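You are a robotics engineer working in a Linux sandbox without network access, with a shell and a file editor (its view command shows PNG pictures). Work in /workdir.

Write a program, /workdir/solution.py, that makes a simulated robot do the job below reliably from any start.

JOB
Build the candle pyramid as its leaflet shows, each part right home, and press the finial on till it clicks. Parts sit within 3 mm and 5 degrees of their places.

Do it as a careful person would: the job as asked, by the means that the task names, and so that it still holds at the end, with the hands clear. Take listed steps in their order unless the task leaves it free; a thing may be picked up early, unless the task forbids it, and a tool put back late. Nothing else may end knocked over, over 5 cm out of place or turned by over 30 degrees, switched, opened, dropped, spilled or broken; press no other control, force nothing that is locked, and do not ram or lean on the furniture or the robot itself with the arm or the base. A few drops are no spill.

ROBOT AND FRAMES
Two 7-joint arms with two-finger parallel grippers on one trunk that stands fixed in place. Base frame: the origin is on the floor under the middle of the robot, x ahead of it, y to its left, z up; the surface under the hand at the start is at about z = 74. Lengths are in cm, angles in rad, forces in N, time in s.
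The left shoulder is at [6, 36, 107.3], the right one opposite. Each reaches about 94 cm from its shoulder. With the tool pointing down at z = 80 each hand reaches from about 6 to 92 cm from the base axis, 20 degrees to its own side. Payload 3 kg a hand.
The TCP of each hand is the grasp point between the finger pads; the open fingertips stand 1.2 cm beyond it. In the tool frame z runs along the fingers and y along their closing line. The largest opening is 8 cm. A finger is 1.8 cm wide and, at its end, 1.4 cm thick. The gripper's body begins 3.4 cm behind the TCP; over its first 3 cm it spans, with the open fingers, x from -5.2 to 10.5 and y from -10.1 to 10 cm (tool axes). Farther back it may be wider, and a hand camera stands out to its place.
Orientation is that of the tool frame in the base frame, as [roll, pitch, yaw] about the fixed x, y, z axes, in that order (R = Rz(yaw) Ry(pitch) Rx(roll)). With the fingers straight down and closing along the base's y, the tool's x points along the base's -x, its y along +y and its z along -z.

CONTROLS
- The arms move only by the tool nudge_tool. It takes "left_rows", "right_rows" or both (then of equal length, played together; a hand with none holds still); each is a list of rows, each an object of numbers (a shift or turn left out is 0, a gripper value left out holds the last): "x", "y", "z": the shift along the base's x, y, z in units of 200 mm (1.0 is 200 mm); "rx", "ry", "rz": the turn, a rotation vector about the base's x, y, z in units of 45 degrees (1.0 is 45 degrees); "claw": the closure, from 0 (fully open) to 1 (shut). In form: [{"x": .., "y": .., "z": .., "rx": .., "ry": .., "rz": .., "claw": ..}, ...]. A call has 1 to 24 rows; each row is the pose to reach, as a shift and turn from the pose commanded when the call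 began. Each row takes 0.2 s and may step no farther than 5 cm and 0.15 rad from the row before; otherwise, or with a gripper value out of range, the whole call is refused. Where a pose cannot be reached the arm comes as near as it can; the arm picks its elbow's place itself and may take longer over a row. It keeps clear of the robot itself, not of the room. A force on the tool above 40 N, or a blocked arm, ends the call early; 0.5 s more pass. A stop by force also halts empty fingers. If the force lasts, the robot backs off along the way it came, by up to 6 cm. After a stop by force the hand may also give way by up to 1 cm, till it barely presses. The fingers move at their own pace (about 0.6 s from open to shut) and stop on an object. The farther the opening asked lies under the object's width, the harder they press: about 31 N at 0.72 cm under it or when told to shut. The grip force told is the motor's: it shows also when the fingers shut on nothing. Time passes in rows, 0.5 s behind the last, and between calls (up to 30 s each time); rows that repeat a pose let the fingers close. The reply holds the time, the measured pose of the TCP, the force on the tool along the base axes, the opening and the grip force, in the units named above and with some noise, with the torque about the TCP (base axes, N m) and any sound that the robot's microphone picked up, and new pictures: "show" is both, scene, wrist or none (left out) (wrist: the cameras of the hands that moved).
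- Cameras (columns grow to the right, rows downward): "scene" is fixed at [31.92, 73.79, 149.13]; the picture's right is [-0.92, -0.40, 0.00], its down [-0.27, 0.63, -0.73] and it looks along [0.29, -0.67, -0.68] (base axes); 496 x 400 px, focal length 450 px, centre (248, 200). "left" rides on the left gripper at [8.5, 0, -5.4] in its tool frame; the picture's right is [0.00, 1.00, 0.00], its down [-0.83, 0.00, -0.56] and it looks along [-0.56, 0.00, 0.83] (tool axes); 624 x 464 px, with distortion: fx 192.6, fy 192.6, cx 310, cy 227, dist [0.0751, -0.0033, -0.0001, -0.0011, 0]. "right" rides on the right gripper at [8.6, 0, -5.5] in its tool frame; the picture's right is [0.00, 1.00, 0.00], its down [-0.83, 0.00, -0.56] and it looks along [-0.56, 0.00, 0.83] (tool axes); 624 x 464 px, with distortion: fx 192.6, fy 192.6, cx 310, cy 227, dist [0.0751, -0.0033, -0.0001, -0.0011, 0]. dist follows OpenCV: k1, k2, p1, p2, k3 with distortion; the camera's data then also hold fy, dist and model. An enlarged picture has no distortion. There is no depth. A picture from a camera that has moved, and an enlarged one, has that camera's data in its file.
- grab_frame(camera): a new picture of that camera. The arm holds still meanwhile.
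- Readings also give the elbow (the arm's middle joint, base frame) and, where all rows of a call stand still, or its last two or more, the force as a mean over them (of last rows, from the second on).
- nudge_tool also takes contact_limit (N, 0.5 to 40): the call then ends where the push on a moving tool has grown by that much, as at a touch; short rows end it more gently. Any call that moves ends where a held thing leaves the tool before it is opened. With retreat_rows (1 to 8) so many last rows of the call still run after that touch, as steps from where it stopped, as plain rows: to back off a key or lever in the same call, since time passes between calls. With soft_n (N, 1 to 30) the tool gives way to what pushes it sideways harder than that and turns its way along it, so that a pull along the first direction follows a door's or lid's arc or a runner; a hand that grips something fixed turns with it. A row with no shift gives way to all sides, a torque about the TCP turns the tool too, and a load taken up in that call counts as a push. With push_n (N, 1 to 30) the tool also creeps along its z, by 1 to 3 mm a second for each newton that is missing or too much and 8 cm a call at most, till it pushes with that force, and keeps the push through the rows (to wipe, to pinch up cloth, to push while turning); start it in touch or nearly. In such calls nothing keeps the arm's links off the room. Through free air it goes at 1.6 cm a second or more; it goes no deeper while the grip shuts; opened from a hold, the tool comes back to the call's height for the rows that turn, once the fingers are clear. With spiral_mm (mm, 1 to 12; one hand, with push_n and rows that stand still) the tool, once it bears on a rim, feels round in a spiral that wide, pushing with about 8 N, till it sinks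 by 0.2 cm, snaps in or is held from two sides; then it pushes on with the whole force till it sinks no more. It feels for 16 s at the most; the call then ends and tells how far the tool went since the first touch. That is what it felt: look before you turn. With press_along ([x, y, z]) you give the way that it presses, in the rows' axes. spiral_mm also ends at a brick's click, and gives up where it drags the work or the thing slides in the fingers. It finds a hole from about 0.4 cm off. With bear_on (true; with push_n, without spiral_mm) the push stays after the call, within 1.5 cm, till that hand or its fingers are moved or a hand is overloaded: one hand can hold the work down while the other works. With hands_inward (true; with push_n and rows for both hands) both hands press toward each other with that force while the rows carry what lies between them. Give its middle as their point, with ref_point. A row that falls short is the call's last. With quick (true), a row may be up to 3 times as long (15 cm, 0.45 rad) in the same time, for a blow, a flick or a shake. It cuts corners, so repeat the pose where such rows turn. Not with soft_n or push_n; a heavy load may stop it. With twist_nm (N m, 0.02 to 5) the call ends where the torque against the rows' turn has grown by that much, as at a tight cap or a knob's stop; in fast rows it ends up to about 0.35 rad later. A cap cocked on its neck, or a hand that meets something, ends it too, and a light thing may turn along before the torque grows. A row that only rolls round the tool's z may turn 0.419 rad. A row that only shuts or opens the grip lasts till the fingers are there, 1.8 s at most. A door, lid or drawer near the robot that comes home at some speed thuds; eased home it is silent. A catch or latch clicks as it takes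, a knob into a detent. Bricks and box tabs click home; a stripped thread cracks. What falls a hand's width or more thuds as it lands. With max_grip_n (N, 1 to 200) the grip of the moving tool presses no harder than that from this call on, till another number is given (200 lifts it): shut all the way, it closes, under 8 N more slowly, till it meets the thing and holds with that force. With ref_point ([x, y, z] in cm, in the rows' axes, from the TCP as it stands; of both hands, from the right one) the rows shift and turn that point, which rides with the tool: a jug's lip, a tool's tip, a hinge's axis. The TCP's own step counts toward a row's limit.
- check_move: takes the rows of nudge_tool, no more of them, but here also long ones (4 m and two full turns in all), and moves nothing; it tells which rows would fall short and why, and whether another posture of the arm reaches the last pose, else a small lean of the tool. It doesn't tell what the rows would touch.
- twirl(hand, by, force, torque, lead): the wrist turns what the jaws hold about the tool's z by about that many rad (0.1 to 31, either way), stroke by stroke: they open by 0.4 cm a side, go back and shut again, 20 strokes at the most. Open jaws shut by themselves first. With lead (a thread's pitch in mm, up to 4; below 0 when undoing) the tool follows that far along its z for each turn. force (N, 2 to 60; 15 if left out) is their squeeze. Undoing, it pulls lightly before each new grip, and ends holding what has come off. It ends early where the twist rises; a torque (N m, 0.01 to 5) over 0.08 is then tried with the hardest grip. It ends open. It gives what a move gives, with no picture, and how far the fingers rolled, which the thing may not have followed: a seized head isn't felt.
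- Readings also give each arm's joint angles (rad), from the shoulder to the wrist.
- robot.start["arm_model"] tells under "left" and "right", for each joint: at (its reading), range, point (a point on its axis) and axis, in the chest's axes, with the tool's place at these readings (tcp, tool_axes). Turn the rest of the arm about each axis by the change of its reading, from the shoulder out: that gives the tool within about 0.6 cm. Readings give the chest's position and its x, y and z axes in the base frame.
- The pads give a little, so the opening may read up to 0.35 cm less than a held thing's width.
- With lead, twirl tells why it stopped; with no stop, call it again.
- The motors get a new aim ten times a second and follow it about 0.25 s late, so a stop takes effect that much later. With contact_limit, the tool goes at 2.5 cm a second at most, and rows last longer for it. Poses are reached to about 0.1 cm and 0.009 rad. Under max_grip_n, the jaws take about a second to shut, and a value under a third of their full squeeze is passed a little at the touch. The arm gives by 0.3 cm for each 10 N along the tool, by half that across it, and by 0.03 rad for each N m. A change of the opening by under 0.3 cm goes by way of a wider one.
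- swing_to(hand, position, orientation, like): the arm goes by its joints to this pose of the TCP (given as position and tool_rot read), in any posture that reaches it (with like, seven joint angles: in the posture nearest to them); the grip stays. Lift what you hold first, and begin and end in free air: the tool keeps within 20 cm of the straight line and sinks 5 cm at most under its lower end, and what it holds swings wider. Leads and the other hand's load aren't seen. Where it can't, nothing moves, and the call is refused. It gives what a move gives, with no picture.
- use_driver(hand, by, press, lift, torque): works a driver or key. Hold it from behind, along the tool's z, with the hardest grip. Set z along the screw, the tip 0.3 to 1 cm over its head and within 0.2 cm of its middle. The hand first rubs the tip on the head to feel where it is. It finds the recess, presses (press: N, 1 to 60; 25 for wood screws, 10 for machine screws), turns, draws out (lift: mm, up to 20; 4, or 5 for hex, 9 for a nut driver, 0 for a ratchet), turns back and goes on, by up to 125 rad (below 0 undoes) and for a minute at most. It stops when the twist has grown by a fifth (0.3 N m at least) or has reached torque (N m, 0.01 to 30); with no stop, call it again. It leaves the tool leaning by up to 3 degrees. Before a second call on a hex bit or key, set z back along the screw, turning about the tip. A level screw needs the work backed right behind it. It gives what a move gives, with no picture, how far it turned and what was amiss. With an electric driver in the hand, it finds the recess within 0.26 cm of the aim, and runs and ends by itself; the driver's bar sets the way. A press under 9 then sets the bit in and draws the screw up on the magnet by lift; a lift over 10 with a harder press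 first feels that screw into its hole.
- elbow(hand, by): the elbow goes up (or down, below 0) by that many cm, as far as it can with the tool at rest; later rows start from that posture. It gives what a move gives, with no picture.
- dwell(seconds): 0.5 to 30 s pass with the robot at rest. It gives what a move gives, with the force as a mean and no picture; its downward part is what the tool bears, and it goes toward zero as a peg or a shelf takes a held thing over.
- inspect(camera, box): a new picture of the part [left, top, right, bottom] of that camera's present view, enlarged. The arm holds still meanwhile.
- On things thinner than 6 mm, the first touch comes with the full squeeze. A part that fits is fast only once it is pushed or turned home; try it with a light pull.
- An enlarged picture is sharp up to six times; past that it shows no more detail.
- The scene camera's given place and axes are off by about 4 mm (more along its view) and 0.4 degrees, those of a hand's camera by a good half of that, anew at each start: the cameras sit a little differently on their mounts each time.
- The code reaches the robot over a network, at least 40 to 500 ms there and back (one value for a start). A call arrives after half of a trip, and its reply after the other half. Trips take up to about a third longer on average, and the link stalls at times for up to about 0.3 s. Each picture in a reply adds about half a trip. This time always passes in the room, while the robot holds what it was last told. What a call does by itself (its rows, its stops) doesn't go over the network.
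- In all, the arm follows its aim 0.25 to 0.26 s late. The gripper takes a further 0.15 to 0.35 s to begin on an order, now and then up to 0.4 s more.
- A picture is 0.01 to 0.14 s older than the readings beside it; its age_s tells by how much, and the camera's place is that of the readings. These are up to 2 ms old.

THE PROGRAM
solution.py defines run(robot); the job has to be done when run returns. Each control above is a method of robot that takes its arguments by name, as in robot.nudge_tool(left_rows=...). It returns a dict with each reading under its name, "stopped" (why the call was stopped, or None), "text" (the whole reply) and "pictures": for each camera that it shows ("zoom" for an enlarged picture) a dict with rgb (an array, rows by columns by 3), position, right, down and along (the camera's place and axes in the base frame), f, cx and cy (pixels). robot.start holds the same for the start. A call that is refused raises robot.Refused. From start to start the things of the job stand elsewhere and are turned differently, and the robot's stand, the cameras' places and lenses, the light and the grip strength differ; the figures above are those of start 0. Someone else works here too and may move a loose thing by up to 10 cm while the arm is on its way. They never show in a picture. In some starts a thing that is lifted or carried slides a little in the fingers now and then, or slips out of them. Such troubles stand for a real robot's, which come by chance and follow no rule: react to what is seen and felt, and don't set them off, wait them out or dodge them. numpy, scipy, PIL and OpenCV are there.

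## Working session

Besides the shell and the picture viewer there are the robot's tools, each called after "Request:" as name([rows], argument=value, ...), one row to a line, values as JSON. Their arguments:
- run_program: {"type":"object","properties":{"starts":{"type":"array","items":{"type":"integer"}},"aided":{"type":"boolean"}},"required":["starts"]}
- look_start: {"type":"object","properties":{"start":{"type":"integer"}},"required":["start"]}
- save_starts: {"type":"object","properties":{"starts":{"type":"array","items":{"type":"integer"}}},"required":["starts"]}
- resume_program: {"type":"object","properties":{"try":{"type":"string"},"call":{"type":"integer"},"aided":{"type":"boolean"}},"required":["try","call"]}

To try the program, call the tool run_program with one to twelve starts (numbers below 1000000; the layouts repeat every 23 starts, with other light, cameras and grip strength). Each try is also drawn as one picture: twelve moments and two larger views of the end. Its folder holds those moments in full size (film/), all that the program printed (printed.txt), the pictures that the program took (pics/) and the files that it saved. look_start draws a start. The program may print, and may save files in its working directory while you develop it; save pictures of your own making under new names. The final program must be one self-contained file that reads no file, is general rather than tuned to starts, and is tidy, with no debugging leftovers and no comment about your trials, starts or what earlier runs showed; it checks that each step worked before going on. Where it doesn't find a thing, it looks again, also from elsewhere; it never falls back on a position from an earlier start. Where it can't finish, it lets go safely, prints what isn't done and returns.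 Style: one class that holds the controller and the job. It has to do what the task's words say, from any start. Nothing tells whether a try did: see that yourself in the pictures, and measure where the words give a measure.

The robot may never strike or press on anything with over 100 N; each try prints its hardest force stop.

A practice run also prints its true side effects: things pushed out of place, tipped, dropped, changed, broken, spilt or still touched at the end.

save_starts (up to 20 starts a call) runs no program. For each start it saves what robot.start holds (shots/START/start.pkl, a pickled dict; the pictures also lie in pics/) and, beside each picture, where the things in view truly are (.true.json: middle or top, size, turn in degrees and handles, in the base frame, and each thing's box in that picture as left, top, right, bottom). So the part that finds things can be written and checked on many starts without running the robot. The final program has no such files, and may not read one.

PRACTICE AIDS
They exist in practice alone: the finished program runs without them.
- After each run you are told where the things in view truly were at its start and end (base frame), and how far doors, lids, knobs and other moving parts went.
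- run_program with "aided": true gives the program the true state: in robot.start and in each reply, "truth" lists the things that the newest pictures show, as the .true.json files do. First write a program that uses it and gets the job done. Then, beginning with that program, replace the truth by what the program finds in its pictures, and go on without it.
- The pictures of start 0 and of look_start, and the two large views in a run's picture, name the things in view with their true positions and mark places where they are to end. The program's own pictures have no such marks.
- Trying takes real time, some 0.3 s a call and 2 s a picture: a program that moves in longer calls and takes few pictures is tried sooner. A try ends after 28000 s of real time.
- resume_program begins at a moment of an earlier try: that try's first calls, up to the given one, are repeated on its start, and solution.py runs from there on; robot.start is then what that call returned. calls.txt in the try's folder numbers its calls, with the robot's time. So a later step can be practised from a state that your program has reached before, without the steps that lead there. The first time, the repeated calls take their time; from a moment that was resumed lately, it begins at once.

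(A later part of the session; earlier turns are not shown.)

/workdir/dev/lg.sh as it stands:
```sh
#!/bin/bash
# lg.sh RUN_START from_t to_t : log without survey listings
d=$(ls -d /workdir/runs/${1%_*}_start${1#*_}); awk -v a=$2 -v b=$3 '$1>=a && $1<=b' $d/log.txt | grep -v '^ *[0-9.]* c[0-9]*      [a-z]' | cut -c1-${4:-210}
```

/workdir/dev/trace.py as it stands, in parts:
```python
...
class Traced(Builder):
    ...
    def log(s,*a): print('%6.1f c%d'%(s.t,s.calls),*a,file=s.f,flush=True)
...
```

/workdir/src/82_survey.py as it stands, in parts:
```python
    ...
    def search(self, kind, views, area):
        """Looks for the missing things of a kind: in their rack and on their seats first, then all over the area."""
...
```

```bash
cd /workdir; export OMP_NUM_THREADS=1; dev/lg.sh 030_173 400 445 220 | cut -c1-220 | head -20; echo; dev/lg.sh 030_174 926 968 220 | head -20; echo;  dev/lg.sh 030_175 299 320 220 | head; echo; dev/lg.sh 030_178 1115 1245 200 | grep -v "post\|reg \|straighten\|spin" | head -70
```

```text
 400.8 c183   spin turntable 0.0
 400.8 c183   fit#64 turntable seated OK ['0.59/0.62'] sh 1.5 d [-0.    0.06 -0.01] [ 0.4 -0.   0.9] (72.76 13.10 76.53 | 0.2 -0.4 61.7)
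 400.8 c183   fit#65 fir tree loose OK ['0.50/0.57', '0.51/0.57'] sh 1.8 d [0.05 0.07 0.04] [-0.  -0.6  2.2] (74.70 16.69 77.36 | 0.4 0.6 -116.1)
 400.8 c183   NOTE fir tree 0 off [0.05 0.07 0.04] 0.6 deg
 400.8 c183 FETCH candle left cost 9.2 seat None aside grip (-0.00 0.00 5.95 | 180.0 0.0 180.0) skew 0.00 asp | 0.0 0.0 -45.0) goal (56.25 3.75 74.07 | 0.0 0.0 -120.0) cpu 164
 436.1 c185    straighten left 2.0 [-2.8 -1.3  2.   0.6  1.1  1.5 -0.9] [-2.8 -1.3  2.   0.6  1.1  1.5 -0.9]
 436.1 c185    travel left (86.00 34.52 93.19 | -179.8 0.0 137.8) [-2.8 -1.3  2.   0.6  1.1  1.5 -0.9] planned [-0.   1.1  0.1  0.7 -0.1  1.4 -0.7]
 436.1 c186   fit#66 candle loose OK ['0.56/0.66'] sh 0.5 d [-0.1   0.1  -0.09] [1.9 2.3 0.2] (86.00 34.66 74.95 | 2.1 2.1 3.1)
 441.6 c188    cmd l 19 {'contact_limit': 5} (85.99 34.44 85.39 | 180.0 -2.4 138.0) F [0.2, -0.7, -1.1] w 3.03 0.0 left hand out of reach, approached as far as the arm can: row 17 (row 17: joint 1 at its end (1 is at the
 441.6 c188 TROUBLE RuntimeError('something is in the way of the candle')
 441.6 c188 SETBACK RuntimeError('something is in the way of the candle') 
 444.0 c189 SURVEY

 926.9 c476   fit#156 base loose OK ['0.52/0.60'] sh 0.9 d [-0.02  0.    0.  ] [-0.   0.  -0.1] (65.50 -3.67 74.03 | 0.0 0.0 89.3)
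 926.9 c476   fit#157 bridge bar loose OK ['0.64/0.67'] sh 1.5 d [-0.01 -0.09  0.04] [-0.1 -0.3 -0.2] (65.49 -3.75 87.28 | -0.3 0.1 89.1)
 926.9 c476   NOTE bridge bar 0 off [-0.01 -0.09  0.04] 0.4 deg
 926.9 c476 FETCH hub left cost 7.1 seat 0  grip (0.73 0.00 1.07 | 180.0 -77.0 180.0) skew 0.00 asp | 0.0 0.0 -150.0) goal (65.47 -3.50 90.48 | 0.0 -0.1 -150.0) cpu 258
 961.3 c477    travel left (88.51 41.85 87.28 | -157.3 -18.5 10.6) [ 0.2  1.1 -0.4  1.  -0.1  0.9 -2.8] planned [ 0.1  1.1 -0.2  1.  -0.4  0.9 -2.6]
 961.3 c478   fit#158 hub loose FAILED ['0.10/0.13', '0.19/0.22', '0.16/0.18', '0.15/0.17', '0.16/0.19'] sh 1.1 d [0. 0. 0.] [ 0. -0.  0.] (87.93 42.20 76.55 | -8.3 58.7 -4.9)
 961.3 c478 TROUBLE RuntimeError('the hub is not where it was expected')
 961.3 c478 SETBACK RuntimeError('the hub is not where it was expected') 
 967.4 c480 SURVEY

 299.8 c152   fit#58 fir tree loose OK ['0.49/0.55', '0.47/0.53'] sh 0.6 d [ 0.02 -0.02 -0.03] [ 0.2 -0.   0. ] (57.55 32.44 74.97 | 0.1 -0.2 60.3)
 299.8 c152 FETCH fir tree right cost 3.0 seat 0  grip (-0.37 0.00 2.23 | 180.0 30.0 180.0) skew 0.00 asp | 0.0 0.0 -45.0) goal (67.11 1.21 77.21 | -0.1 0.0 119.7) cpu 94
 308.6 c153    travel left (45.91 42.04 106.02 | 179.8 -0.4 179.8) [ 0.1 -0.4 -0.3  2.5 -0.1  1.  -0. ] planned [-0.1 -0.4 -0.   2.5 -0.   1.  -0.1]
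 313.5 c154    cmd r 21 {} (58.22 29.99 94.60 | -178.6 27.5 -162.5) F [-0.2, -0.2, -0.2] w 4.14 0.0 right hand out of reach, approached as far as the arm can: row 19 (row 19: the arm would meet the other arm; short by 3.
 314.2 c155    cmd r 3 {} (58.25 29.96 94.63 | -178.6 27.5 -162.5) F [0.3, -0.3, 0.9] w 4.14 0.1 right hand out of reach, approached as far as the arm can: row 1 (row 1: the arm would meet the other arm; short by 3.3 cm 
 315.0 c156    cmd r 3 {} (58.25 29.96 94.63 | -178.6 27.5 -162.5) F [0.5, 0.8, -0.8] w 4.14 0.0 right hand out of reach, approached as far as the arm can: row 1 (row 1: the arm would meet the other arm; short by 3.3 cm 
 315.8 c157    cmd r 3 {} (58.25 29.96 94.63 | -178.6 27.5 -162.5) F [-0.8, -0.7, -0.4] w 4.14 0.1 right hand out of reach, approached as far as the arm can: row 1 (row 1: the arm would meet the other arm; short by 3.3 c
 316.8 c158    straighten right 2.4 [ 1.2  1.  -0.4  1.1  0.   0.8  0.7] [ 1.1  0.9 -0.2  1.1 -0.2  0.8  0.8]
 316.8 c158 TROUBLE RuntimeError('the right arm fell short of its aim')
 316.8 c158 SETBACK RuntimeError('the right arm fell short of its aim') 

1115.0 c594   fit#199 vane held OK ['0.61/0.72'] sh 0.6 d [ 0.04  0.03 -0.02] [-0.8 -0.5 -1. ] (81.75 -7.55 80.21 | 0.4 2.8 -89.9)
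1115.0 c594 SEAT vane right cost 1.2 seat 4  grip (2.72 0.01 1.17 | 179.4 18.9 0.8) skew 0.00 asp | 0.0 0.0 0.0) goal (70.98 8.14 92.28 | 1.2 -0.0 -70.4) cpu 239
1121.5 c596    travel left (45.91 42.00 106.04 | 180.0 0.3 179.7) [-0.1 -0.4 -0.   2.5 -0.   1.  -0.1] planned [-0.1 -0.4 -0.   2.5 -0.   1.  -0.1]
1126.2 c597    travel right (71.89 5.39 98.48 | -179.4 19.0 -68.9) [ 0.4  0.8  0.1  1.1  0.3  1.2 -1.5] planned [ 0.4  0.8  0.1  1.1  0.3  1.2 -1.5]
1126.2 c597    travel right (71.89 5.39 98.48 | -179.4 19.0 -68.9) [ 0.4  0.8  0.1  1.1  0.3  1.2 -1.5] planned [ 0.4  0.8  0.1  1.1  0.3  1.2 -1.5]
1130.2 c598    travel left (82.69 24.13 113.71 | 179.8 36.6 95.7) [-0.1  0.8  0.1  0.9  0.6  1.4 -1.5] planned [-0.   0.8  0.1  0.9  0.6  1.4 -1.5]
1130.2 c600   fit#200 vane held OK ['0.57/0.64'] sh 1.1 d [-0.03  0.08 -0.05] [-0.3  0.9 -0.2] (70.92 8.01 97.31 | 0.1 0.2 -70.4)
1130.2 c602   fit#201 hub seated OK ['0.56/0.61'] sh 0.7 d [-0.05  0.01  0.  ] [-0.4  0.9  0. ] (70.30 10.04 90.48 | -0.2 -0.2 49.6)
1133.2 c603    bring () rest [-0.    0.02 -0.06] 0.3 deg
1135.4 c604    bring () rest [-0.03  0.11  0.06] 0.3 deg
1135.4 c606   fit#202 hub seated OK ['0.59/0.64'] sh 0.6 d [0.01 0.04 0.03] [ 0.1  0.4 -0.2] (70.31 10.08 90.50 | 0.2 -0.0 49.4)
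1135.4 c606   fit#203 vane held OK ['0.59/0.68'] sh 1.0 d [ 0.02  0.01 -0.02] [-0.1  0.2 -0.1] (70.95 8.27 94.22 | -0.1 0.2 -70.5)
1137.5 c607    bring () rest [ 0.07  0.08 -0.  ] 0.4 deg
1141.2 c608    cmd r 14 {'contact_limit': 5} (71.85 5.46 93.63 | -179.3 19.2 -69.1) F [-1.0, -0.3, 0.1] w 1.19 13.5 TOUCH 14 
1141.2 c608    bring (0.14, inf) rest [-0.05 -0.05  0.42] 0.4 deg
1141.2 c610   fit#204 vane held OK ['0.23/0.33', '0.61/0.68', '0.16/0.26', '0.15/0.25'] sh 0.8 d [ 0.03 -0.09  1.23] [20.   6.2  1.3] (70.93 8.01 93.65 | 1.4 21.3 -68.7)
1145.8 c612 SEAT vane right cost 1.4 seat 4  grip (2.53 -0.04 0.97 | 179.4 -2.1 -0.3) skew 0.00 asp | 0.0 0.0 0.0) goal (70.95 8.15 92.30 | -0.0 0.2 -70.5) cpu 242
1147.8 c613    travel right (71.81 5.68 98.33 | 179.5 -1.6 -70.5) [ 0.6  0.9 -0.   0.9  0.   1.4 -1.3] planned [ 0.6  0.9  0.   0.9 -0.   1.4 -1.3]
1147.8 c615   fit#205 vane held OK ['0.61/0.65'] sh 1.5 d [-0.06 -0.06 -0.07] [-1.2  2.1 -0.1] (70.93 8.03 97.32 | -2.3 0.0 -70.3)
1147.8 c617   fit#206 hub seated OK ['0.56/0.61'] sh 0.7 d [ 0.    0.03 -0.01] [-0.1  0.1 -0. ] (70.28 10.07 90.50 | 0.2 0.0 49.5)
1151.1 c618    bring () rest [-0.02  0.07 -0.06] 0.3 deg
1153.3 c619    bring () rest [-0.05  0.03  0.01] 0.3 deg
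1153.3 c621   fit#207 hub seated OK ['0.57/0.62'] sh 0.7 d [ 0.02 -0.01  0.  ] [-0.2 -0.1 -0. ] (70.30 10.06 90.50 | -0.1 0.1 49.4)
1153.3 c621   fit#208 vane held OK ['0.59/0.65'] sh 1.1 d [ 0.06 -0.    0.03] [ 0.4 -1.4 -0. ] (70.96 8.21 94.22 | 1.5 0.1 -70.8)
1155.6 c622    bring () rest [0.06 0.01 0.04] 1.0 deg
1159.4 c623    cmd r 15 {'contact_limit': 5} (71.74 5.77 93.56 | -178.2 -1.5 -71.0) F [0.4, 0.3, 0.5] w 1.17 14.1 TOUCH 15 
1159.4 c623    bring (0.14, inf) rest [ 0.01 -0.04  0.58] 0.9 deg
1159.4 c625   fit#209 vane held OK ['0.30/0.39', '0.58/0.66', '0.28/0.38', '0.19/0.27'] sh 0.9 d [-0.03 -0.01  1.06] [19.   4.8  0.3] (70.94 8.10 93.66 | 2.8 19.8 -69.9)
1164.2 c627 SEAT vane right cost 1.9 seat 1  grip (2.35 -0.01 0.74 | 179.2 -21.3 -0.1) skew 0.00 asp | 0.0 0.0 0.0) goal (69.62 11.92 92.32 | 0.0 0.1 109.5) cpu 245
1172.5 c630    travel right (68.88 14.11 98.10 | 179.4 -21.4 109.3) [ 0.7  0.9 -0.2  0.9  0.6  1.2  1.6] planned [0.5 0.9 0.1 0.9 0.3 1.2 1.7]
1175.3 c631    travel left (82.80 31.78 108.80 | 179.8 50.4 95.8) [-0.2  0.8  0.2  1.   0.8  1.4 -1.7] planned [-0.2  0.8  0.1  1.   0.8  1.4 -1.8]
1175.3 c633   fit#210 vane held OK ['0.64/0.66'] sh 2.0 d [ 0.07 -0.02  0.03] [ 0.4 -0.6 -0. ] (69.71 11.90 97.40 | -0.3 0.1 109.3)
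1175.3 c635   fit#211 hub seated OK ['0.42/0.53'] sh 0.6 d [-0.03 -0.06 -0.03] [-0.3  0.1 -0.3] (70.25 9.97 90.49 | -0.2 0.3 49.2)
1178.3 c636    bring () rest [-0.01  0.04  0.  ] 0.6 deg
1180.5 c637    bring () rest [ 0.02 -0.16 -0.07] 0.5 deg
1180.5 c639   fit#212 hub seated OK ['0.34/0.48'] sh 0.6 d [ 0.01 -0.01 -0.  ] [ 0.2 -0.   0.1] (70.26 9.96 90.49 | -0.0 0.1 49.3)
1180.5 c639   fit#213 vane held OK ['0.65/0.67'] sh 1.7 d [ 0.04 -0.01  0.07] [-0.1 -0.6  0.3] (69.66 11.71 94.16 | -0.8 0.4 109.5)
1182.8 c640    bring () rest [-0.05 -0.07  0.07] 0.8 deg
1186.5 c641    bring (0.14, inf) rest [-0.03  0.14  0.2 ] 1.0 deg
1186.5 c643   fit#214 vane held OK ['0.72/0.74'] sh 2.0 d [-0.07  0.12  1.2 ] [-20.1  -7.4  -0.1] (69.52 12.10 93.37 | -1.2 21.7 109.5)
1190.8 c645 SETBACK RuntimeError('no grip brings the vane home') 
1213.2 c646 SET_DOWN vane
1223.1 c648    travel right (61.41 -19.02 100.07 | 179.4 -21.2 109.2) [ 0.7  0.2 -0.5  2.   0.6  1.1  1.1] planned [ 0.2  0.2 -0.   2.   0.4  1.   1.2]
1235.4 c651    cmd r 5 {'contact_limit': 5} (61.44 -19.04 76.34 | 179.6 -21.1 109.3) F [1.1, 0.7, -0.7] w 1.17 13.5 TOUCH 2 (
1237.0 c652    cmd r 2 {} (61.44 -19.04 76.34 | 179.6 -21.1 109.3) F [0.4, 0.1, -0.1] w 2.29 0.1
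1237.0 c653   CLINGS vane [0.33 0.24 0.47]
1239.0 c654    cmd r 2 {} (61.39 -19.12 76.40 | 179.2 -20.7 109.5) F [-0.2, -0.3, 0.8] w 1.53 21.8
1240.7 c655    cmd r 2 {} (61.39 -19.03 76.31 | 179.6 -21.0 109.3) F [0.7, -0.6, -0.3] w 2.28 0.1
1240.7 c656   free vane [0.44 0.3  0.43]
1244.1 c657 SURVEY
```

```bash
cd /workdir; grep -h "hub" runs/030_start174/log.txt | head -5 | cut -c1-200
```

```text
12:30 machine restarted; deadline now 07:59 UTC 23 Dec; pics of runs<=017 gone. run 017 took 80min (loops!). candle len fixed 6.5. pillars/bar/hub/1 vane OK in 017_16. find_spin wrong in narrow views
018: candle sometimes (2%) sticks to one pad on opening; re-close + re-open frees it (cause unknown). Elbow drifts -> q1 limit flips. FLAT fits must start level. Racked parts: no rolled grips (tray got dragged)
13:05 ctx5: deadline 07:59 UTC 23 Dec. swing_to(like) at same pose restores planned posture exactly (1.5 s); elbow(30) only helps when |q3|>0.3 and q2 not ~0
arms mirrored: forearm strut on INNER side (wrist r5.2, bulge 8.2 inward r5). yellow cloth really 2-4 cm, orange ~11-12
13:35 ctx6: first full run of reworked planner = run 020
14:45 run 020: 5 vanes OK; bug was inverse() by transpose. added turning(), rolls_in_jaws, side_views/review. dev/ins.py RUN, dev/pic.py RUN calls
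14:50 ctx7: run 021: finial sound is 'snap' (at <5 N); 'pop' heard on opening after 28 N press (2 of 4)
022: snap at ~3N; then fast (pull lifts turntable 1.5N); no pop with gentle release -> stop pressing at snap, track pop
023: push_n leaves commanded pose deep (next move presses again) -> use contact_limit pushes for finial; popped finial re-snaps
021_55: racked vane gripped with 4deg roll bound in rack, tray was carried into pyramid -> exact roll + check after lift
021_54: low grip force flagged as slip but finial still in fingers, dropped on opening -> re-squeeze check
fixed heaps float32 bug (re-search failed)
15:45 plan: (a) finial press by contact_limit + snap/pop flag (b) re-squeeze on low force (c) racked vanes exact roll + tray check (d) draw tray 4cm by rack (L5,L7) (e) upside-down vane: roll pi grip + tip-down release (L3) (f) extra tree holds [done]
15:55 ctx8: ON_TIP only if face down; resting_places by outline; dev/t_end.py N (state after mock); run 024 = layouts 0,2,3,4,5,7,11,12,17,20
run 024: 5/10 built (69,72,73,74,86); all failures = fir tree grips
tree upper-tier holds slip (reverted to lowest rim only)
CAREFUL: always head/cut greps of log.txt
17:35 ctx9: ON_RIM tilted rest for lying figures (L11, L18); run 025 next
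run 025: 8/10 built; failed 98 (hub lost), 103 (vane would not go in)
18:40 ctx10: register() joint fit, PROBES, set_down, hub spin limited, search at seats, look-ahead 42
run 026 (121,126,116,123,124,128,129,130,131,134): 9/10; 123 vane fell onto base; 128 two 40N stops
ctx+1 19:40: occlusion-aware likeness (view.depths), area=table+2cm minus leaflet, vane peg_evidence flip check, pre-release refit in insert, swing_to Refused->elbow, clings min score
  68.2 c27   fit#16 hub loose OK ['0.31/0.38', '0.22/0.26', '0.21/0.25'] sh 1.9 d [-0.08 -0.05  0.05] [ 0.8 -0.4 -0.5] (87.93 42.20 76.55 | -8.3 58.7 -4.9)
  87.4 c35      hub None (87.93 42.20 76.55 | -8.3 58.7 -4.9)
 926.9 c476 FETCH hub left cost 7.1 seat 0  grip (0.73 0.00 1.07 | 180.0 -77.0 180.0) skew 0.00 asp | 0.0 0.0 -150.0) goal (65.47 -3.50 90.48 | 0.0 -0.1 -150.0) cpu 258
 961.3 c478   fit#158 hub loose FAILED ['0.10/0.13', '0.19/0.22', '0.16/0.18', '0.15/0.17', '0.16/0.19'] sh 1.1 d [0. 0. 0.] [ 0. -0.  0.] (87.93 42.20 76.55 | -8.3 58.7 -4.9)
 961.3 c478 TROUBLE RuntimeError('the hub is not where it was expected')
```

```bash
cd /workdir; cat > dev/stray.py <<'EOF'
"""stray.py RUN... : travels that ended away from the planned posture"""
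import sys,re,glob,numpy as np
for r in sys.argv[1:]:
  for f in sorted(glob.glob('/workdir/runs/%s_start*/log.txt'%r)):
    o=[]; prev=''
    for l in open(f):
        m=re.search(r'travel (\w+) \((.*?)\|.*\[(.*)\] planned \[(.*)\]',l)
        if m:
            a,b=(np.array(m[k].split(),float) for k in (3,4))
            if np.abs(a-b)[:3].max()>0.65: o.append('   %s %s %s z%s %s %s'%(l.split()[0],m[1],re.findall(r'straighten \w+ (\S+)',prev),m[2].split()[2],a[:4],b[:4]))
        prev=l
    if o: print(f.split('/')[3]); print('\n'.join(o[:6]))
EOF
python dev/stray.py 027 029 030 | head -90
```

```text
027_start138
   1141.2 left ['2.1'] z99.82 [-0.5  1.1  1.1  1.2] [0.1 0.8 0.1 1.1]
027_start140
   1259.2 left ['2.6'] z100.22 [ 1.3  0.4 -0.6  1.9] [-1.2 -1.   1.8  2. ]
027_start142
   69.9 left ['9.9'] z91.51 [-2.  -0.3  2.3  2.3] [0.2 0.2 0.2 2.3]
   86.6 left ['10.2'] z100.15 [-2.8 -0.9  2.4  1.1] [-0.2  0.8  0.1  1.1]
   126.2 left ['2.8'] z83.37 [-2.5 -1.2  2.6  1. ] [0.4 1.1 0.  1. ]
   126.2 left [] z83.37 [-2.5 -1.2  2.6  1. ] [0.4 1.1 0.  1. ]
   147.1 left ['-0.0'] z82.78 [-2.1 -1.1  2.7  1.1] [0.6 1.1 0.2 1.1]
   176.1 left ['2.1'] z97.61 [-2.5 -0.4  2.4  2. ] [-0.2  0.3  0.1  2. ]
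027_start145
   61.2 left ['14.4'] z94.55 [ 1.8  0.5 -0.8  2. ] [-1.  -0.9  1.9  2.1]
027_start155
   64.5 left ['7.3'] z91.51 [-2.2 -0.3  2.5  2.3] [0.2 0.2 0.2 2.3]
   79.5 left ['10.0'] z100.08 [-2.8 -0.9  2.3  1.1] [-0.2  0.8  0.1  1.1]
   85.4 left ['14.5'] z100.04 [-2.4 -0.2  2.2  2.1] [-0.3  0.1  0.1  2.1]
   119.7 left ['2.2'] z83.34 [-2.7 -1.2  2.7  0.9] [0.1 1.2 0.1 0.9]
   119.7 left [] z83.34 [-2.7 -1.2  2.7  0.9] [0.1 1.2 0.1 0.9]
   140.8 left ['-0.3'] z81.04 [-2.7 -0.6  2.6  2. ] [-0.2  0.5  0.1  2. ]
027_start159
   63.8 left ['6.0'] z88.99 [-0.4  0.2  0.6  2.5] [ 0.3  0.1 -0.1  2.5]
029_start161
   149.3 left ['1.8'] z97.47 [ 0.5  0.3 -0.7  2. ] [-0.1  0.2 -0.   2. ]
   156.4 left ['1.6'] z97.19 [ 0.6  0.1 -0.7  2.2] [-0.1  0.1 -0.   2.2]
029_start167
   71.8 left ['8.7'] z91.69 [-2.2 -0.2  2.2  2.3] [-0.1  0.1  0.1  2.4]
   89.5 left ['9.9'] z99.99 [-2.9 -1.   2.2  1. ] [-0.3  0.8  0.1  1. ]
   95.8 left ['9.0'] z99.99 [-2.8 -0.8  2.2  1.4] [-0.4  0.6  0.1  1.5]
   104.3 left ['10.0'] z100.10 [-2.9 -1.3  1.6  0.9] [-0.3  0.9  0.1  0.9]
   124.3 left ['4.7'] z95.87 [-2.8 -0.5  2.6  1.8] [-0.3  0.4  0.1  1.8]
   145.1 left ['1.0'] z96.65 [-2.3 -0.3  2.7  2. ] [0.1 0.3 0.2 2. ]
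029_start171
   62.8 left ['7.0'] z93.12 [-2.7 -0.2  2.8  2.2] [0.  0.2 0.2 2.3]
   79.2 left ['9.1'] z100.14 [-2.7 -0.2  2.6  2. ] [-0.2  0.2  0.1  2. ]
   83.9 left ['9.9'] z99.86 [-2.8 -0.7  2.4  1.4] [-0.2  0.6  0.1  1.5]
   113.1 left ['2.5'] z84.77 [-2.6 -1.2  2.8  1. ] [0.3 1.1 0.1 1. ]
   146.4 left ['0.1'] z81.94 [-2.2 -0.9  2.8  1.4] [0.5 0.9 0.3 1.4]
   146.4 left [] z81.94 [-2.2 -0.9  2.8  1.4] [0.5 0.9 0.3 1.4]
029_start172
   181.3 left ['2.0'] z87.94 [-0.4  0.2  0.8  2.5] [0.2 0.2 0.1 2.4]
030_start173
   68.6 left ['9.9'] z91.79 [-2.1 -0.3  2.3  2.2] [0.1 0.3 0.2 2.2]
   88.2 left ['9.8'] z99.98 [-2.9 -1.4  1.6  0.8] [-0.2  0.9  0.1  0.8]
   119.6 left ['2.4'] z83.28 [-2.7 -1.1  2.8  1.1] [0.3 1.1 0.  1.1]
   119.6 left [] z83.28 [-2.7 -1.1  2.8  1.1] [0.3 1.1 0.  1.1]
   140.8 left ['0.1'] z82.30 [-2.1 -1.   2.8  1.3] [0.6 1.  0.2 1.3]
   166.9 left ['2.0'] z97.69 [-2.8 -0.7  2.4  1.5] [-0.3  0.6  0.1  1.5]
030_start176
   55.8 left ['2.7'] z88.67 [-0.2  0.3  0.7  2.4] [0.4 0.2 0.  2.4]
030_start181
   242.9 right ['1.8'] z88.52 [0.8 1.1 0.3 1. ] [ 1.2  1.1 -0.4  1. ]
030_start182
   65.0 left ['4.3'] z89.12 [-0.6  0.2  0.9  2.5] [ 0.3  0.1 -0.   2.5]
030_start189
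   1278.5 left ['17.4'] z98.01 [ 2.   0.4 -1.3  2.3] [-1.  -0.7  1.7  2.4]
```

```bash
cd /workdir && wc -l src/*.py && cat src/86_job.py
```

```text
    13 src/00_head.py
   249 src/10_geometry.py
   142 src/20_parts.py
    31 src/25_maps.py
   155 src/30_edges.py
   347 src/40_search.py
   143 src/50_arms.py
   260 src/60_plans.py
   266 src/80_builder.py
   207 src/82_survey.py
   188 src/84_moves.py
   305 src/86_job.py
  2306 total

    # ------------------------------------------------------------ handling the parts
    def look_at(self, arm, thing, margin=1.0):
        return self.snap(arm, moved(thing.place, thing.kind.shape.middle), thing.kind.shape.radius + margin)

    def look_both(self, thing, margin=1.0):
        return [self.look_at(arm, thing, margin) for arm in self.arms]

    def close_on(self, move):
        """Comes down on the part and closes the jaws, level if it stands fast; tells whether it lay as planned."""
        arm, thing, kind, fast = move.arm, move.thing, move.thing.kind, self.stands_fast(move.thing)

        def aim():
            tool = shifted(thing.place @ move.aspect @ move.grip.tool, turn=move.skew * UP)
            return shifted(tool, turn=fast * np.cross(tool[:3, 1], tool[:3, 1] * (1, 1, 0)))

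        planned, opening = aim(), opening_for(kind, move.skew)
        self.travel(arm, raised(planned, 7), opening)
        for height, pace in (3, 0.5), (0, 0.3):
            self.must_refit(thing, [self.look_at(arm, thing)])
            if length((aim() - planned)[:3, 3]) > 0.45 or turn_between(aim(), planned) > 0.3:
                return False
            self.feel(arm, raised(aim(), arm.tool[2, 3] - aim()[2, 3]))
            if self.feel(arm, raised(aim(), height), pace) > 0.6:
                arm.failures.append(planned)
                raise RuntimeError(f'something is in the way of the {kind.name}')
        self.stay(arm, 2, move.grip.width - SQUEEZE)
        if not -0.35 < arm.opening - move.grip.width < 0.55:
            arm.failures.append(planned)
            self.stay(arm, 2, opening)
            raise RuntimeError(f'the fingers did not get a good hold of the {kind.name}')
        return True

    def lifts_rack(self, thing, view, height):
        """Whether the view shows the part's rack raised by that height."""
        mark_known([view], [], [(thing.kind.shape, thing.place)])
        scores = [likeness(tray.kind.key, np.array([tray.place, raised(tray.place, height)]), [view], 0.4, 400)
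                  for tray in self.all_of(thing.kind.tray)]
        return any(lifted > resting + 0.25 for resting, lifted in scores)

    def fetch(self, move):
        """Picks the part up, unless it proves to lie elsewhere than planned, and measures how it is held; one
        that binds in its rack is put back."""
        arm, thing, kind = move.arm, move.thing, move.thing.kind
        if not self.close_on(move):
            return
        start, fast = arm.tool, self.stands_fast(thing)
        miss = moved(inverse(thing.place @ move.aspect @ move.grip.tool), start[:3, 3]) * (1, 0, 1)
        hold = (move.aspect @ move.grip.tool if kind.key else move.grip.tool) @ pose(miss)
        arm.load, arm.grip = thing, Record(tool=hold, width=move.grip.width, cost=0)
        thing.seat, thing.aside, self.turns = None, move.aside, 0
        self.move(arm, raised(start, 3.5), 0.7)
        view = self.look_at(arm, thing)
        if fast and self.lifts_rack(thing, view, 3.5):
            arm.failures.append(start)
            self.feel(arm, start)
            self.let_go(arm, thing.place)
            raise RuntimeError(f'the {kind.name} binds in its rack')
        self.must_refit(thing, [view])

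    def shove(self, move):
        """Leads the turntable or a tray through the move's places without lifting it."""
        arm, thing = move.arm, move.thing
        if self.close_on(move):
            motions = move.places @ inverse(move.places[0])
            self.drawn |= thing.kind is VANE_TRAY
            self.turns += 1
            if not self.follow(arm, motions @ arm.tool):
                raise RuntimeError(f'the {thing.kind.name} could not be led all the way')
            for other in [part for part in self.loose(*STEPS) if lies_on(part, thing)] + [thing]:
                self.relocate(other, motions[-1] @ other.place)
            self.stay(arm, 2, thing.kind.opening)
            self.feel(arm, raised(arm.tool, 6))
            self.must_refit(thing, [self.look_at(arm, thing)])

    def clings(self, arm, thing):
        """Whether the part has gone along with one of the opened fingers."""
        gap = arm.tool[:3, 1] * (arm.opening - arm.grip.width) / 2
        places = np.array([shifted(thing.place, side * gap) for side in (0, 1, -1)])
        scores = likeness(thing.kind.shape, places, [self.look_at(arm, thing)], 0.15, 200)
        return scores[1:].max() > max(1.15 * scores[0], 0.15)

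    def let_go(self, arm, place):
        """Leaves the part at the place and rises; if it clings to a finger, it is first gripped and let go anew."""
        thing, arm.load = arm.load, None
        thing.place = place
        self.stay(arm, 2, thing.kind.opening)
        for _ in range(3):
            if not self.clings(arm, thing):
                break
            self.stay(arm, 2, arm.grip.width - SQUEEZE)
            self.stay(arm, 2, thing.kind.opening)
        self.feel(arm, raised(arm.tool, 5))

    def bring(self, arm, place, pace=0.5, play=0.02):
        """Moves the held part towards the place till it touches; turns it only if it is off by more than the play."""
        if turn_between(place, arm.load.place) < play:
            place = shifted(arm.load.place, (place - arm.load.place)[:3, 3])
        return self.feel(arm, place @ arm.grip.tool, pace)

    def lay_down(self, move):
        arm, thing = move.arm, move.thing
        self.travel(arm, raised(move.goal @ arm.grip.tool, 3))
        self.must_refit(thing, [self.look_at(arm, thing)])
        if turn_between(move.goal, thing.place) > 0.25:
            return
        if self.bring(arm, raised(move.goal, 1.5)) > 0.5:
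            raise RuntimeError(f'something is in the way of the {thing.kind.name}')
        self.bring(arm, raised(move.goal, -1), 0.2)
        self.let_go(arm, move.rest if thing.kind is VANE else righted(thing.kind, thing.place))
        self.must_refit(thing, [self.look_at(arm, thing, 2)])

    def watch(self, arm, goal):
        """Brings the other hand's camera to where it sees the held part go into its seat."""
        kind, tool = arm.load.kind, goal @ arm.grip.tool
        tools = np.array([arm.tool, raised(tool, kind.depth + 5), tool])
        hover = raised(goal, kind.depth + 0.5)
        sights = np.vstack([moved(place, polar(1.3, np.arange(6) * np.pi / 3, 0.3)) for place in (goal, hover)])
        bodies = self.bodies(arm.load) + hand_bodies(hover @ arm.grip.tool, arm.opening)
        self.take_post(self.other(arm), hover[:3, 3], [(tool @ arm.lens.mount)[:3, 3]],
                       all_balls(arm, tools, solve_arm(arm, tools)[0]), sights, bodies)

    def height_over(self, arm, goal):
        return moved(inverse(goal), arm.load.place[:3, 3])[2]

    def seat_views(self, kind, goal):
        """Pictures from both hands of a seat and of a part over it, wide enough to show how its carrier has spun."""
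        carrier = self.carrier(kind)
        if carrier.kind is TURNTABLE and kind is not HUB:
            return self.snap_both(moved(carrier.place, 3 * UP), 7)
        return self.snap_both(moved(goal, (kind.depth + 0.5) * UP), min(kind.shape.radius, 5) + 1)

    def measure_over_seat(self, arm, goal):
        """Measures the held part and the carrier of its seat, each by itself and then against each other."""
        thing, carrier = arm.load, self.carrier(arm.load.kind)
        views = self.seat_views(thing.kind, goal)
        self.must_refit(carrier, views, goal)
        self.must_refit(thing, views)
        shape, members = self.measured(carrier)
        bodies = [Record(shape=shape, place=carrier.place, about=goal,
                         spreads=FLAT if carrier.kind is BASE else SEATED),
                  Record(shape=thing.kind.shape, place=thing.place, about=arm.tool, spreads=HELD)]
        register(*views[::-arm.side], bodies, self.bodies(thing, *members))
        self.relocate(carrier, bodies[0].place)
        self.relocate(thing, bodies[1].place)

    def insert(self, arm, seat):
        """Lowers the held part into its seat: as measured, then beside that, and at last feeling round for it.
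        Tells whether it is in; it is lifted clear if the seat has moved off or the part has swung in the fingers."""
        thing, kind = arm.load, arm.load.kind
        carrier, entered = self.carrier(kind), min(kind.depth - 0.45, 0.8)

        def goal(height=0.0, beside=(0, 0)):
            return seated_pose(kind, carrier.place @ seat, thing.place) @ pose((*beside, height))

        def swung():
            return turn_between(goal(), thing.place) > 0.25

        for beside, spiral in PROBES:
            if self.bring(arm, goal(kind.depth + 0.6)) > 1:
                break
            self.measure_over_seat(arm, goal())
            if length((goal(kind.depth + 0.6) - thing.place)[:3, 3]) < 1.2:
                self.bring(arm, goal(kind.depth + 0.35, beside))
                self.bring(arm, goal(-0.3, beside), 0.14, np.inf)
                if spiral and self.height_over(arm, goal()) > entered:
                    down = -goal()[:3, 2]
                    self.stay(arm, 4, push_n=8, spiral_mm=spiral, press_along=down.tolist())
                    self.feel(arm, shifted(arm.tool, (self.height_over(arm, goal()) + 0.3) * down), 0.14)
                if self.height_over(arm, goal()) < entered:
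                    self.must_refit(thing, self.seat_views(kind, goal()))
                if self.height_over(arm, goal()) < entered and not swung() or kind is FINIAL and self.clicked:
                    return True
                self.feel(arm, raised(arm.tool, kind.depth + 0.4 - self.height_over(arm, goal())))
            if length((goal(kind.depth + 0.6) - thing.place)[:3, 3]) > 1.2 or swung():
                self.feel(arm, raised(arm.tool, 3))
                return False
        arm.failures.append(goal() @ arm.grip.tool)
        raise RuntimeError(f'the {kind.name} would not go in')

    def press(self, arm, goal):
        """Presses the part home, harder and harder: the finial till it clicks, another till it is down."""
        finial = arm.load.kind is FINIAL
        for force in (8, 14, 22) if finial else (8,):
            if not (self.clicked if finial else self.height_over(arm, goal) < 0.2):
                self.move(arm, shifted(arm.tool, -(0.4 + force / 15) * goal[:3, 2]), 0.14, contact_limit=force)

    def seat(self, move):
        """Carries the held part to its seat, sets it in, and looks whether it sits right home."""
        arm, thing, kind = move.arm, move.thing, move.thing.kind
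        carrier = self.carrier(kind)
        seat = inverse(carrier.place) @ move.goal
        self.travel(arm, raised(move.goal @ arm.grip.tool, kind.depth + 3.5))
        self.watch(arm, move.goal)
        self.must_refit(thing, self.look_both(thing))
        self.must_refit(carrier, self.look_both(carrier, 1 if carrier.kind is not HUB else 6))
        goal = seated_pose(kind, carrier.place @ seat, thing.place)
        if length((goal - move.goal)[:3, 3]) > 1 or turn_between(goal, thing.place) > 0.25:
            return
        self.bring(arm, raised(goal, thing.place[2, 3] - goal[2, 3]))
        self.clicked &= kind is not FINIAL
        if not self.insert(arm, seat):
            return
        self.press(arm, carrier.place @ seat)
        self.let_go(arm, thing.place)
        views = self.snap_both(moved(goal, kind.shape.middle), max(kind.shape.radius + 2, 8 * bool(carrier.kind.key)))
        thing.seat = move.seat
        self.must_refit(carrier, views, goal)
        self.relocate(thing, seated_pose(kind, carrier.place @ seat, thing.place))
        if kind.key:
            self.find_spin(thing, views)
        thing.seat = None
        self.must_refit(thing, views)
        self.note_seat(thing)
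        if thing.seat is None:
            self.review([carrier, thing], views + self.side_views(goal[2, 3] - self.ground + 1, 9))

    # ------------------------------------------------------------ the job
    def due(self):
        """The kinds of part that aren't all home, in the leaflet's order."""
        return [kind for kind in STEPS if self.free_seats(kind)]

    def choose(self):
        """The next move. Where there is none, the map of the unknown things, which errs high, is pared down, and
        at last the jaws may swing any part round."""
        due = self.due()
        for self.stuck in False, False, False, True:
            move = self.next_move([kind for kind in due if kind.number == due[0].number])
            if move.cost < np.inf:
                return move
            self.clutter = np.maximum(cv2.erode(self.clutter, disc(0.5)) - 1, np.float32(self.ground))
        raise RuntimeError(f'no grip brings the {due[0].name} home')

    def advance(self):
        move = self.choose()
        if hasattr(move, 'places'):
            self.shove(move)
        elif not move.arm.load:
            self.fetch(move)
        elif move.seat is None:
            self.lay_down(move)
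        else:
            self.seat(move)

    def set_down(self, arm):
        """Lowers what the hand holds onto an open spot near by, by feel alone, and lets go."""
        thing, shape = arm.load, arm.load.kind.shape
        ways = MAP_SPOTS - moved(thing.place, shape.middle)[:2]
        space = np.minimum(open_space(self.heights(), self.table, self.centre()), shape.radius + 2)
        scores = space - 0.1 * length(ways) - 0.05 * length(MAP_SPOTS - arm.points[1, :2])
        self.attempt(self.travel, arm, shifted(arm.tool, (*ways.reshape(-1, 2)[scores.argmax()], 0)))
        self.feel(arm, raised(arm.tool, self.ground - arm.tool[2, 3]))
        self.let_go(arm, thing.place)
        self.forget(thing)

    def free_hand(self, arm):
        """Lifts the hand off what it may touch, and lays down what it holds."""
        if arm.tool[2, 3] < self.ground + 24:
            self.feel(arm, within_reach(arm, raised(arm.tool, 4)[None])[0])
        if arm.load:
            move = self.move_aside(arm.load)
            if move.cost < np.inf:
                self.attempt(self.lay_down, move)
        if arm.load:
            self.set_down(arm)

    def attempt(self, action, *arguments):
        """Carries out the action; tells whether that went without a setback."""
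        try:
            action(*arguments)
        except Exception as trouble:
            print(f'Setback: {trouble}')
            return False
        return True

    def work(self):
        """Looks the table over, from elsewhere too if parts are missing, and goes through the steps that are left."""
        self.survey()
        if self.surveys == 1 and any(self.missing(kind) for kind in STEPS):
            self.survey()
        while self.due() and self.moves < MOST_MOVES:
            self.moves += 1
            self.advance()
            if not self.due():
                self.review([thing for thing in self.in_order() if thing.seat is not None], self.side_views(9, 12))

    def build(self):
        """Does the job; after a setback it frees its hands and carries on from what it then finds."""
        for _ in range(MOST_SETBACKS):
            if self.attempt(self.work):
                break
            for arm in self.arms:
                self.attempt(self.free_hand, arm)
        self.finish()

    def finish(self):
        """Lays down what is still held, takes the hands clear and says what is left undone."""
        for action, arm in itertools.product((self.free_hand, self.park), self.arms):
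            self.attempt(action, arm)
        undone = ', '.join(kind.name for kind in self.due())
        print(f'Not done: {undone}.' if undone else 'The pyramid is built.')


def run(robot):
    Builder(robot).build()
```

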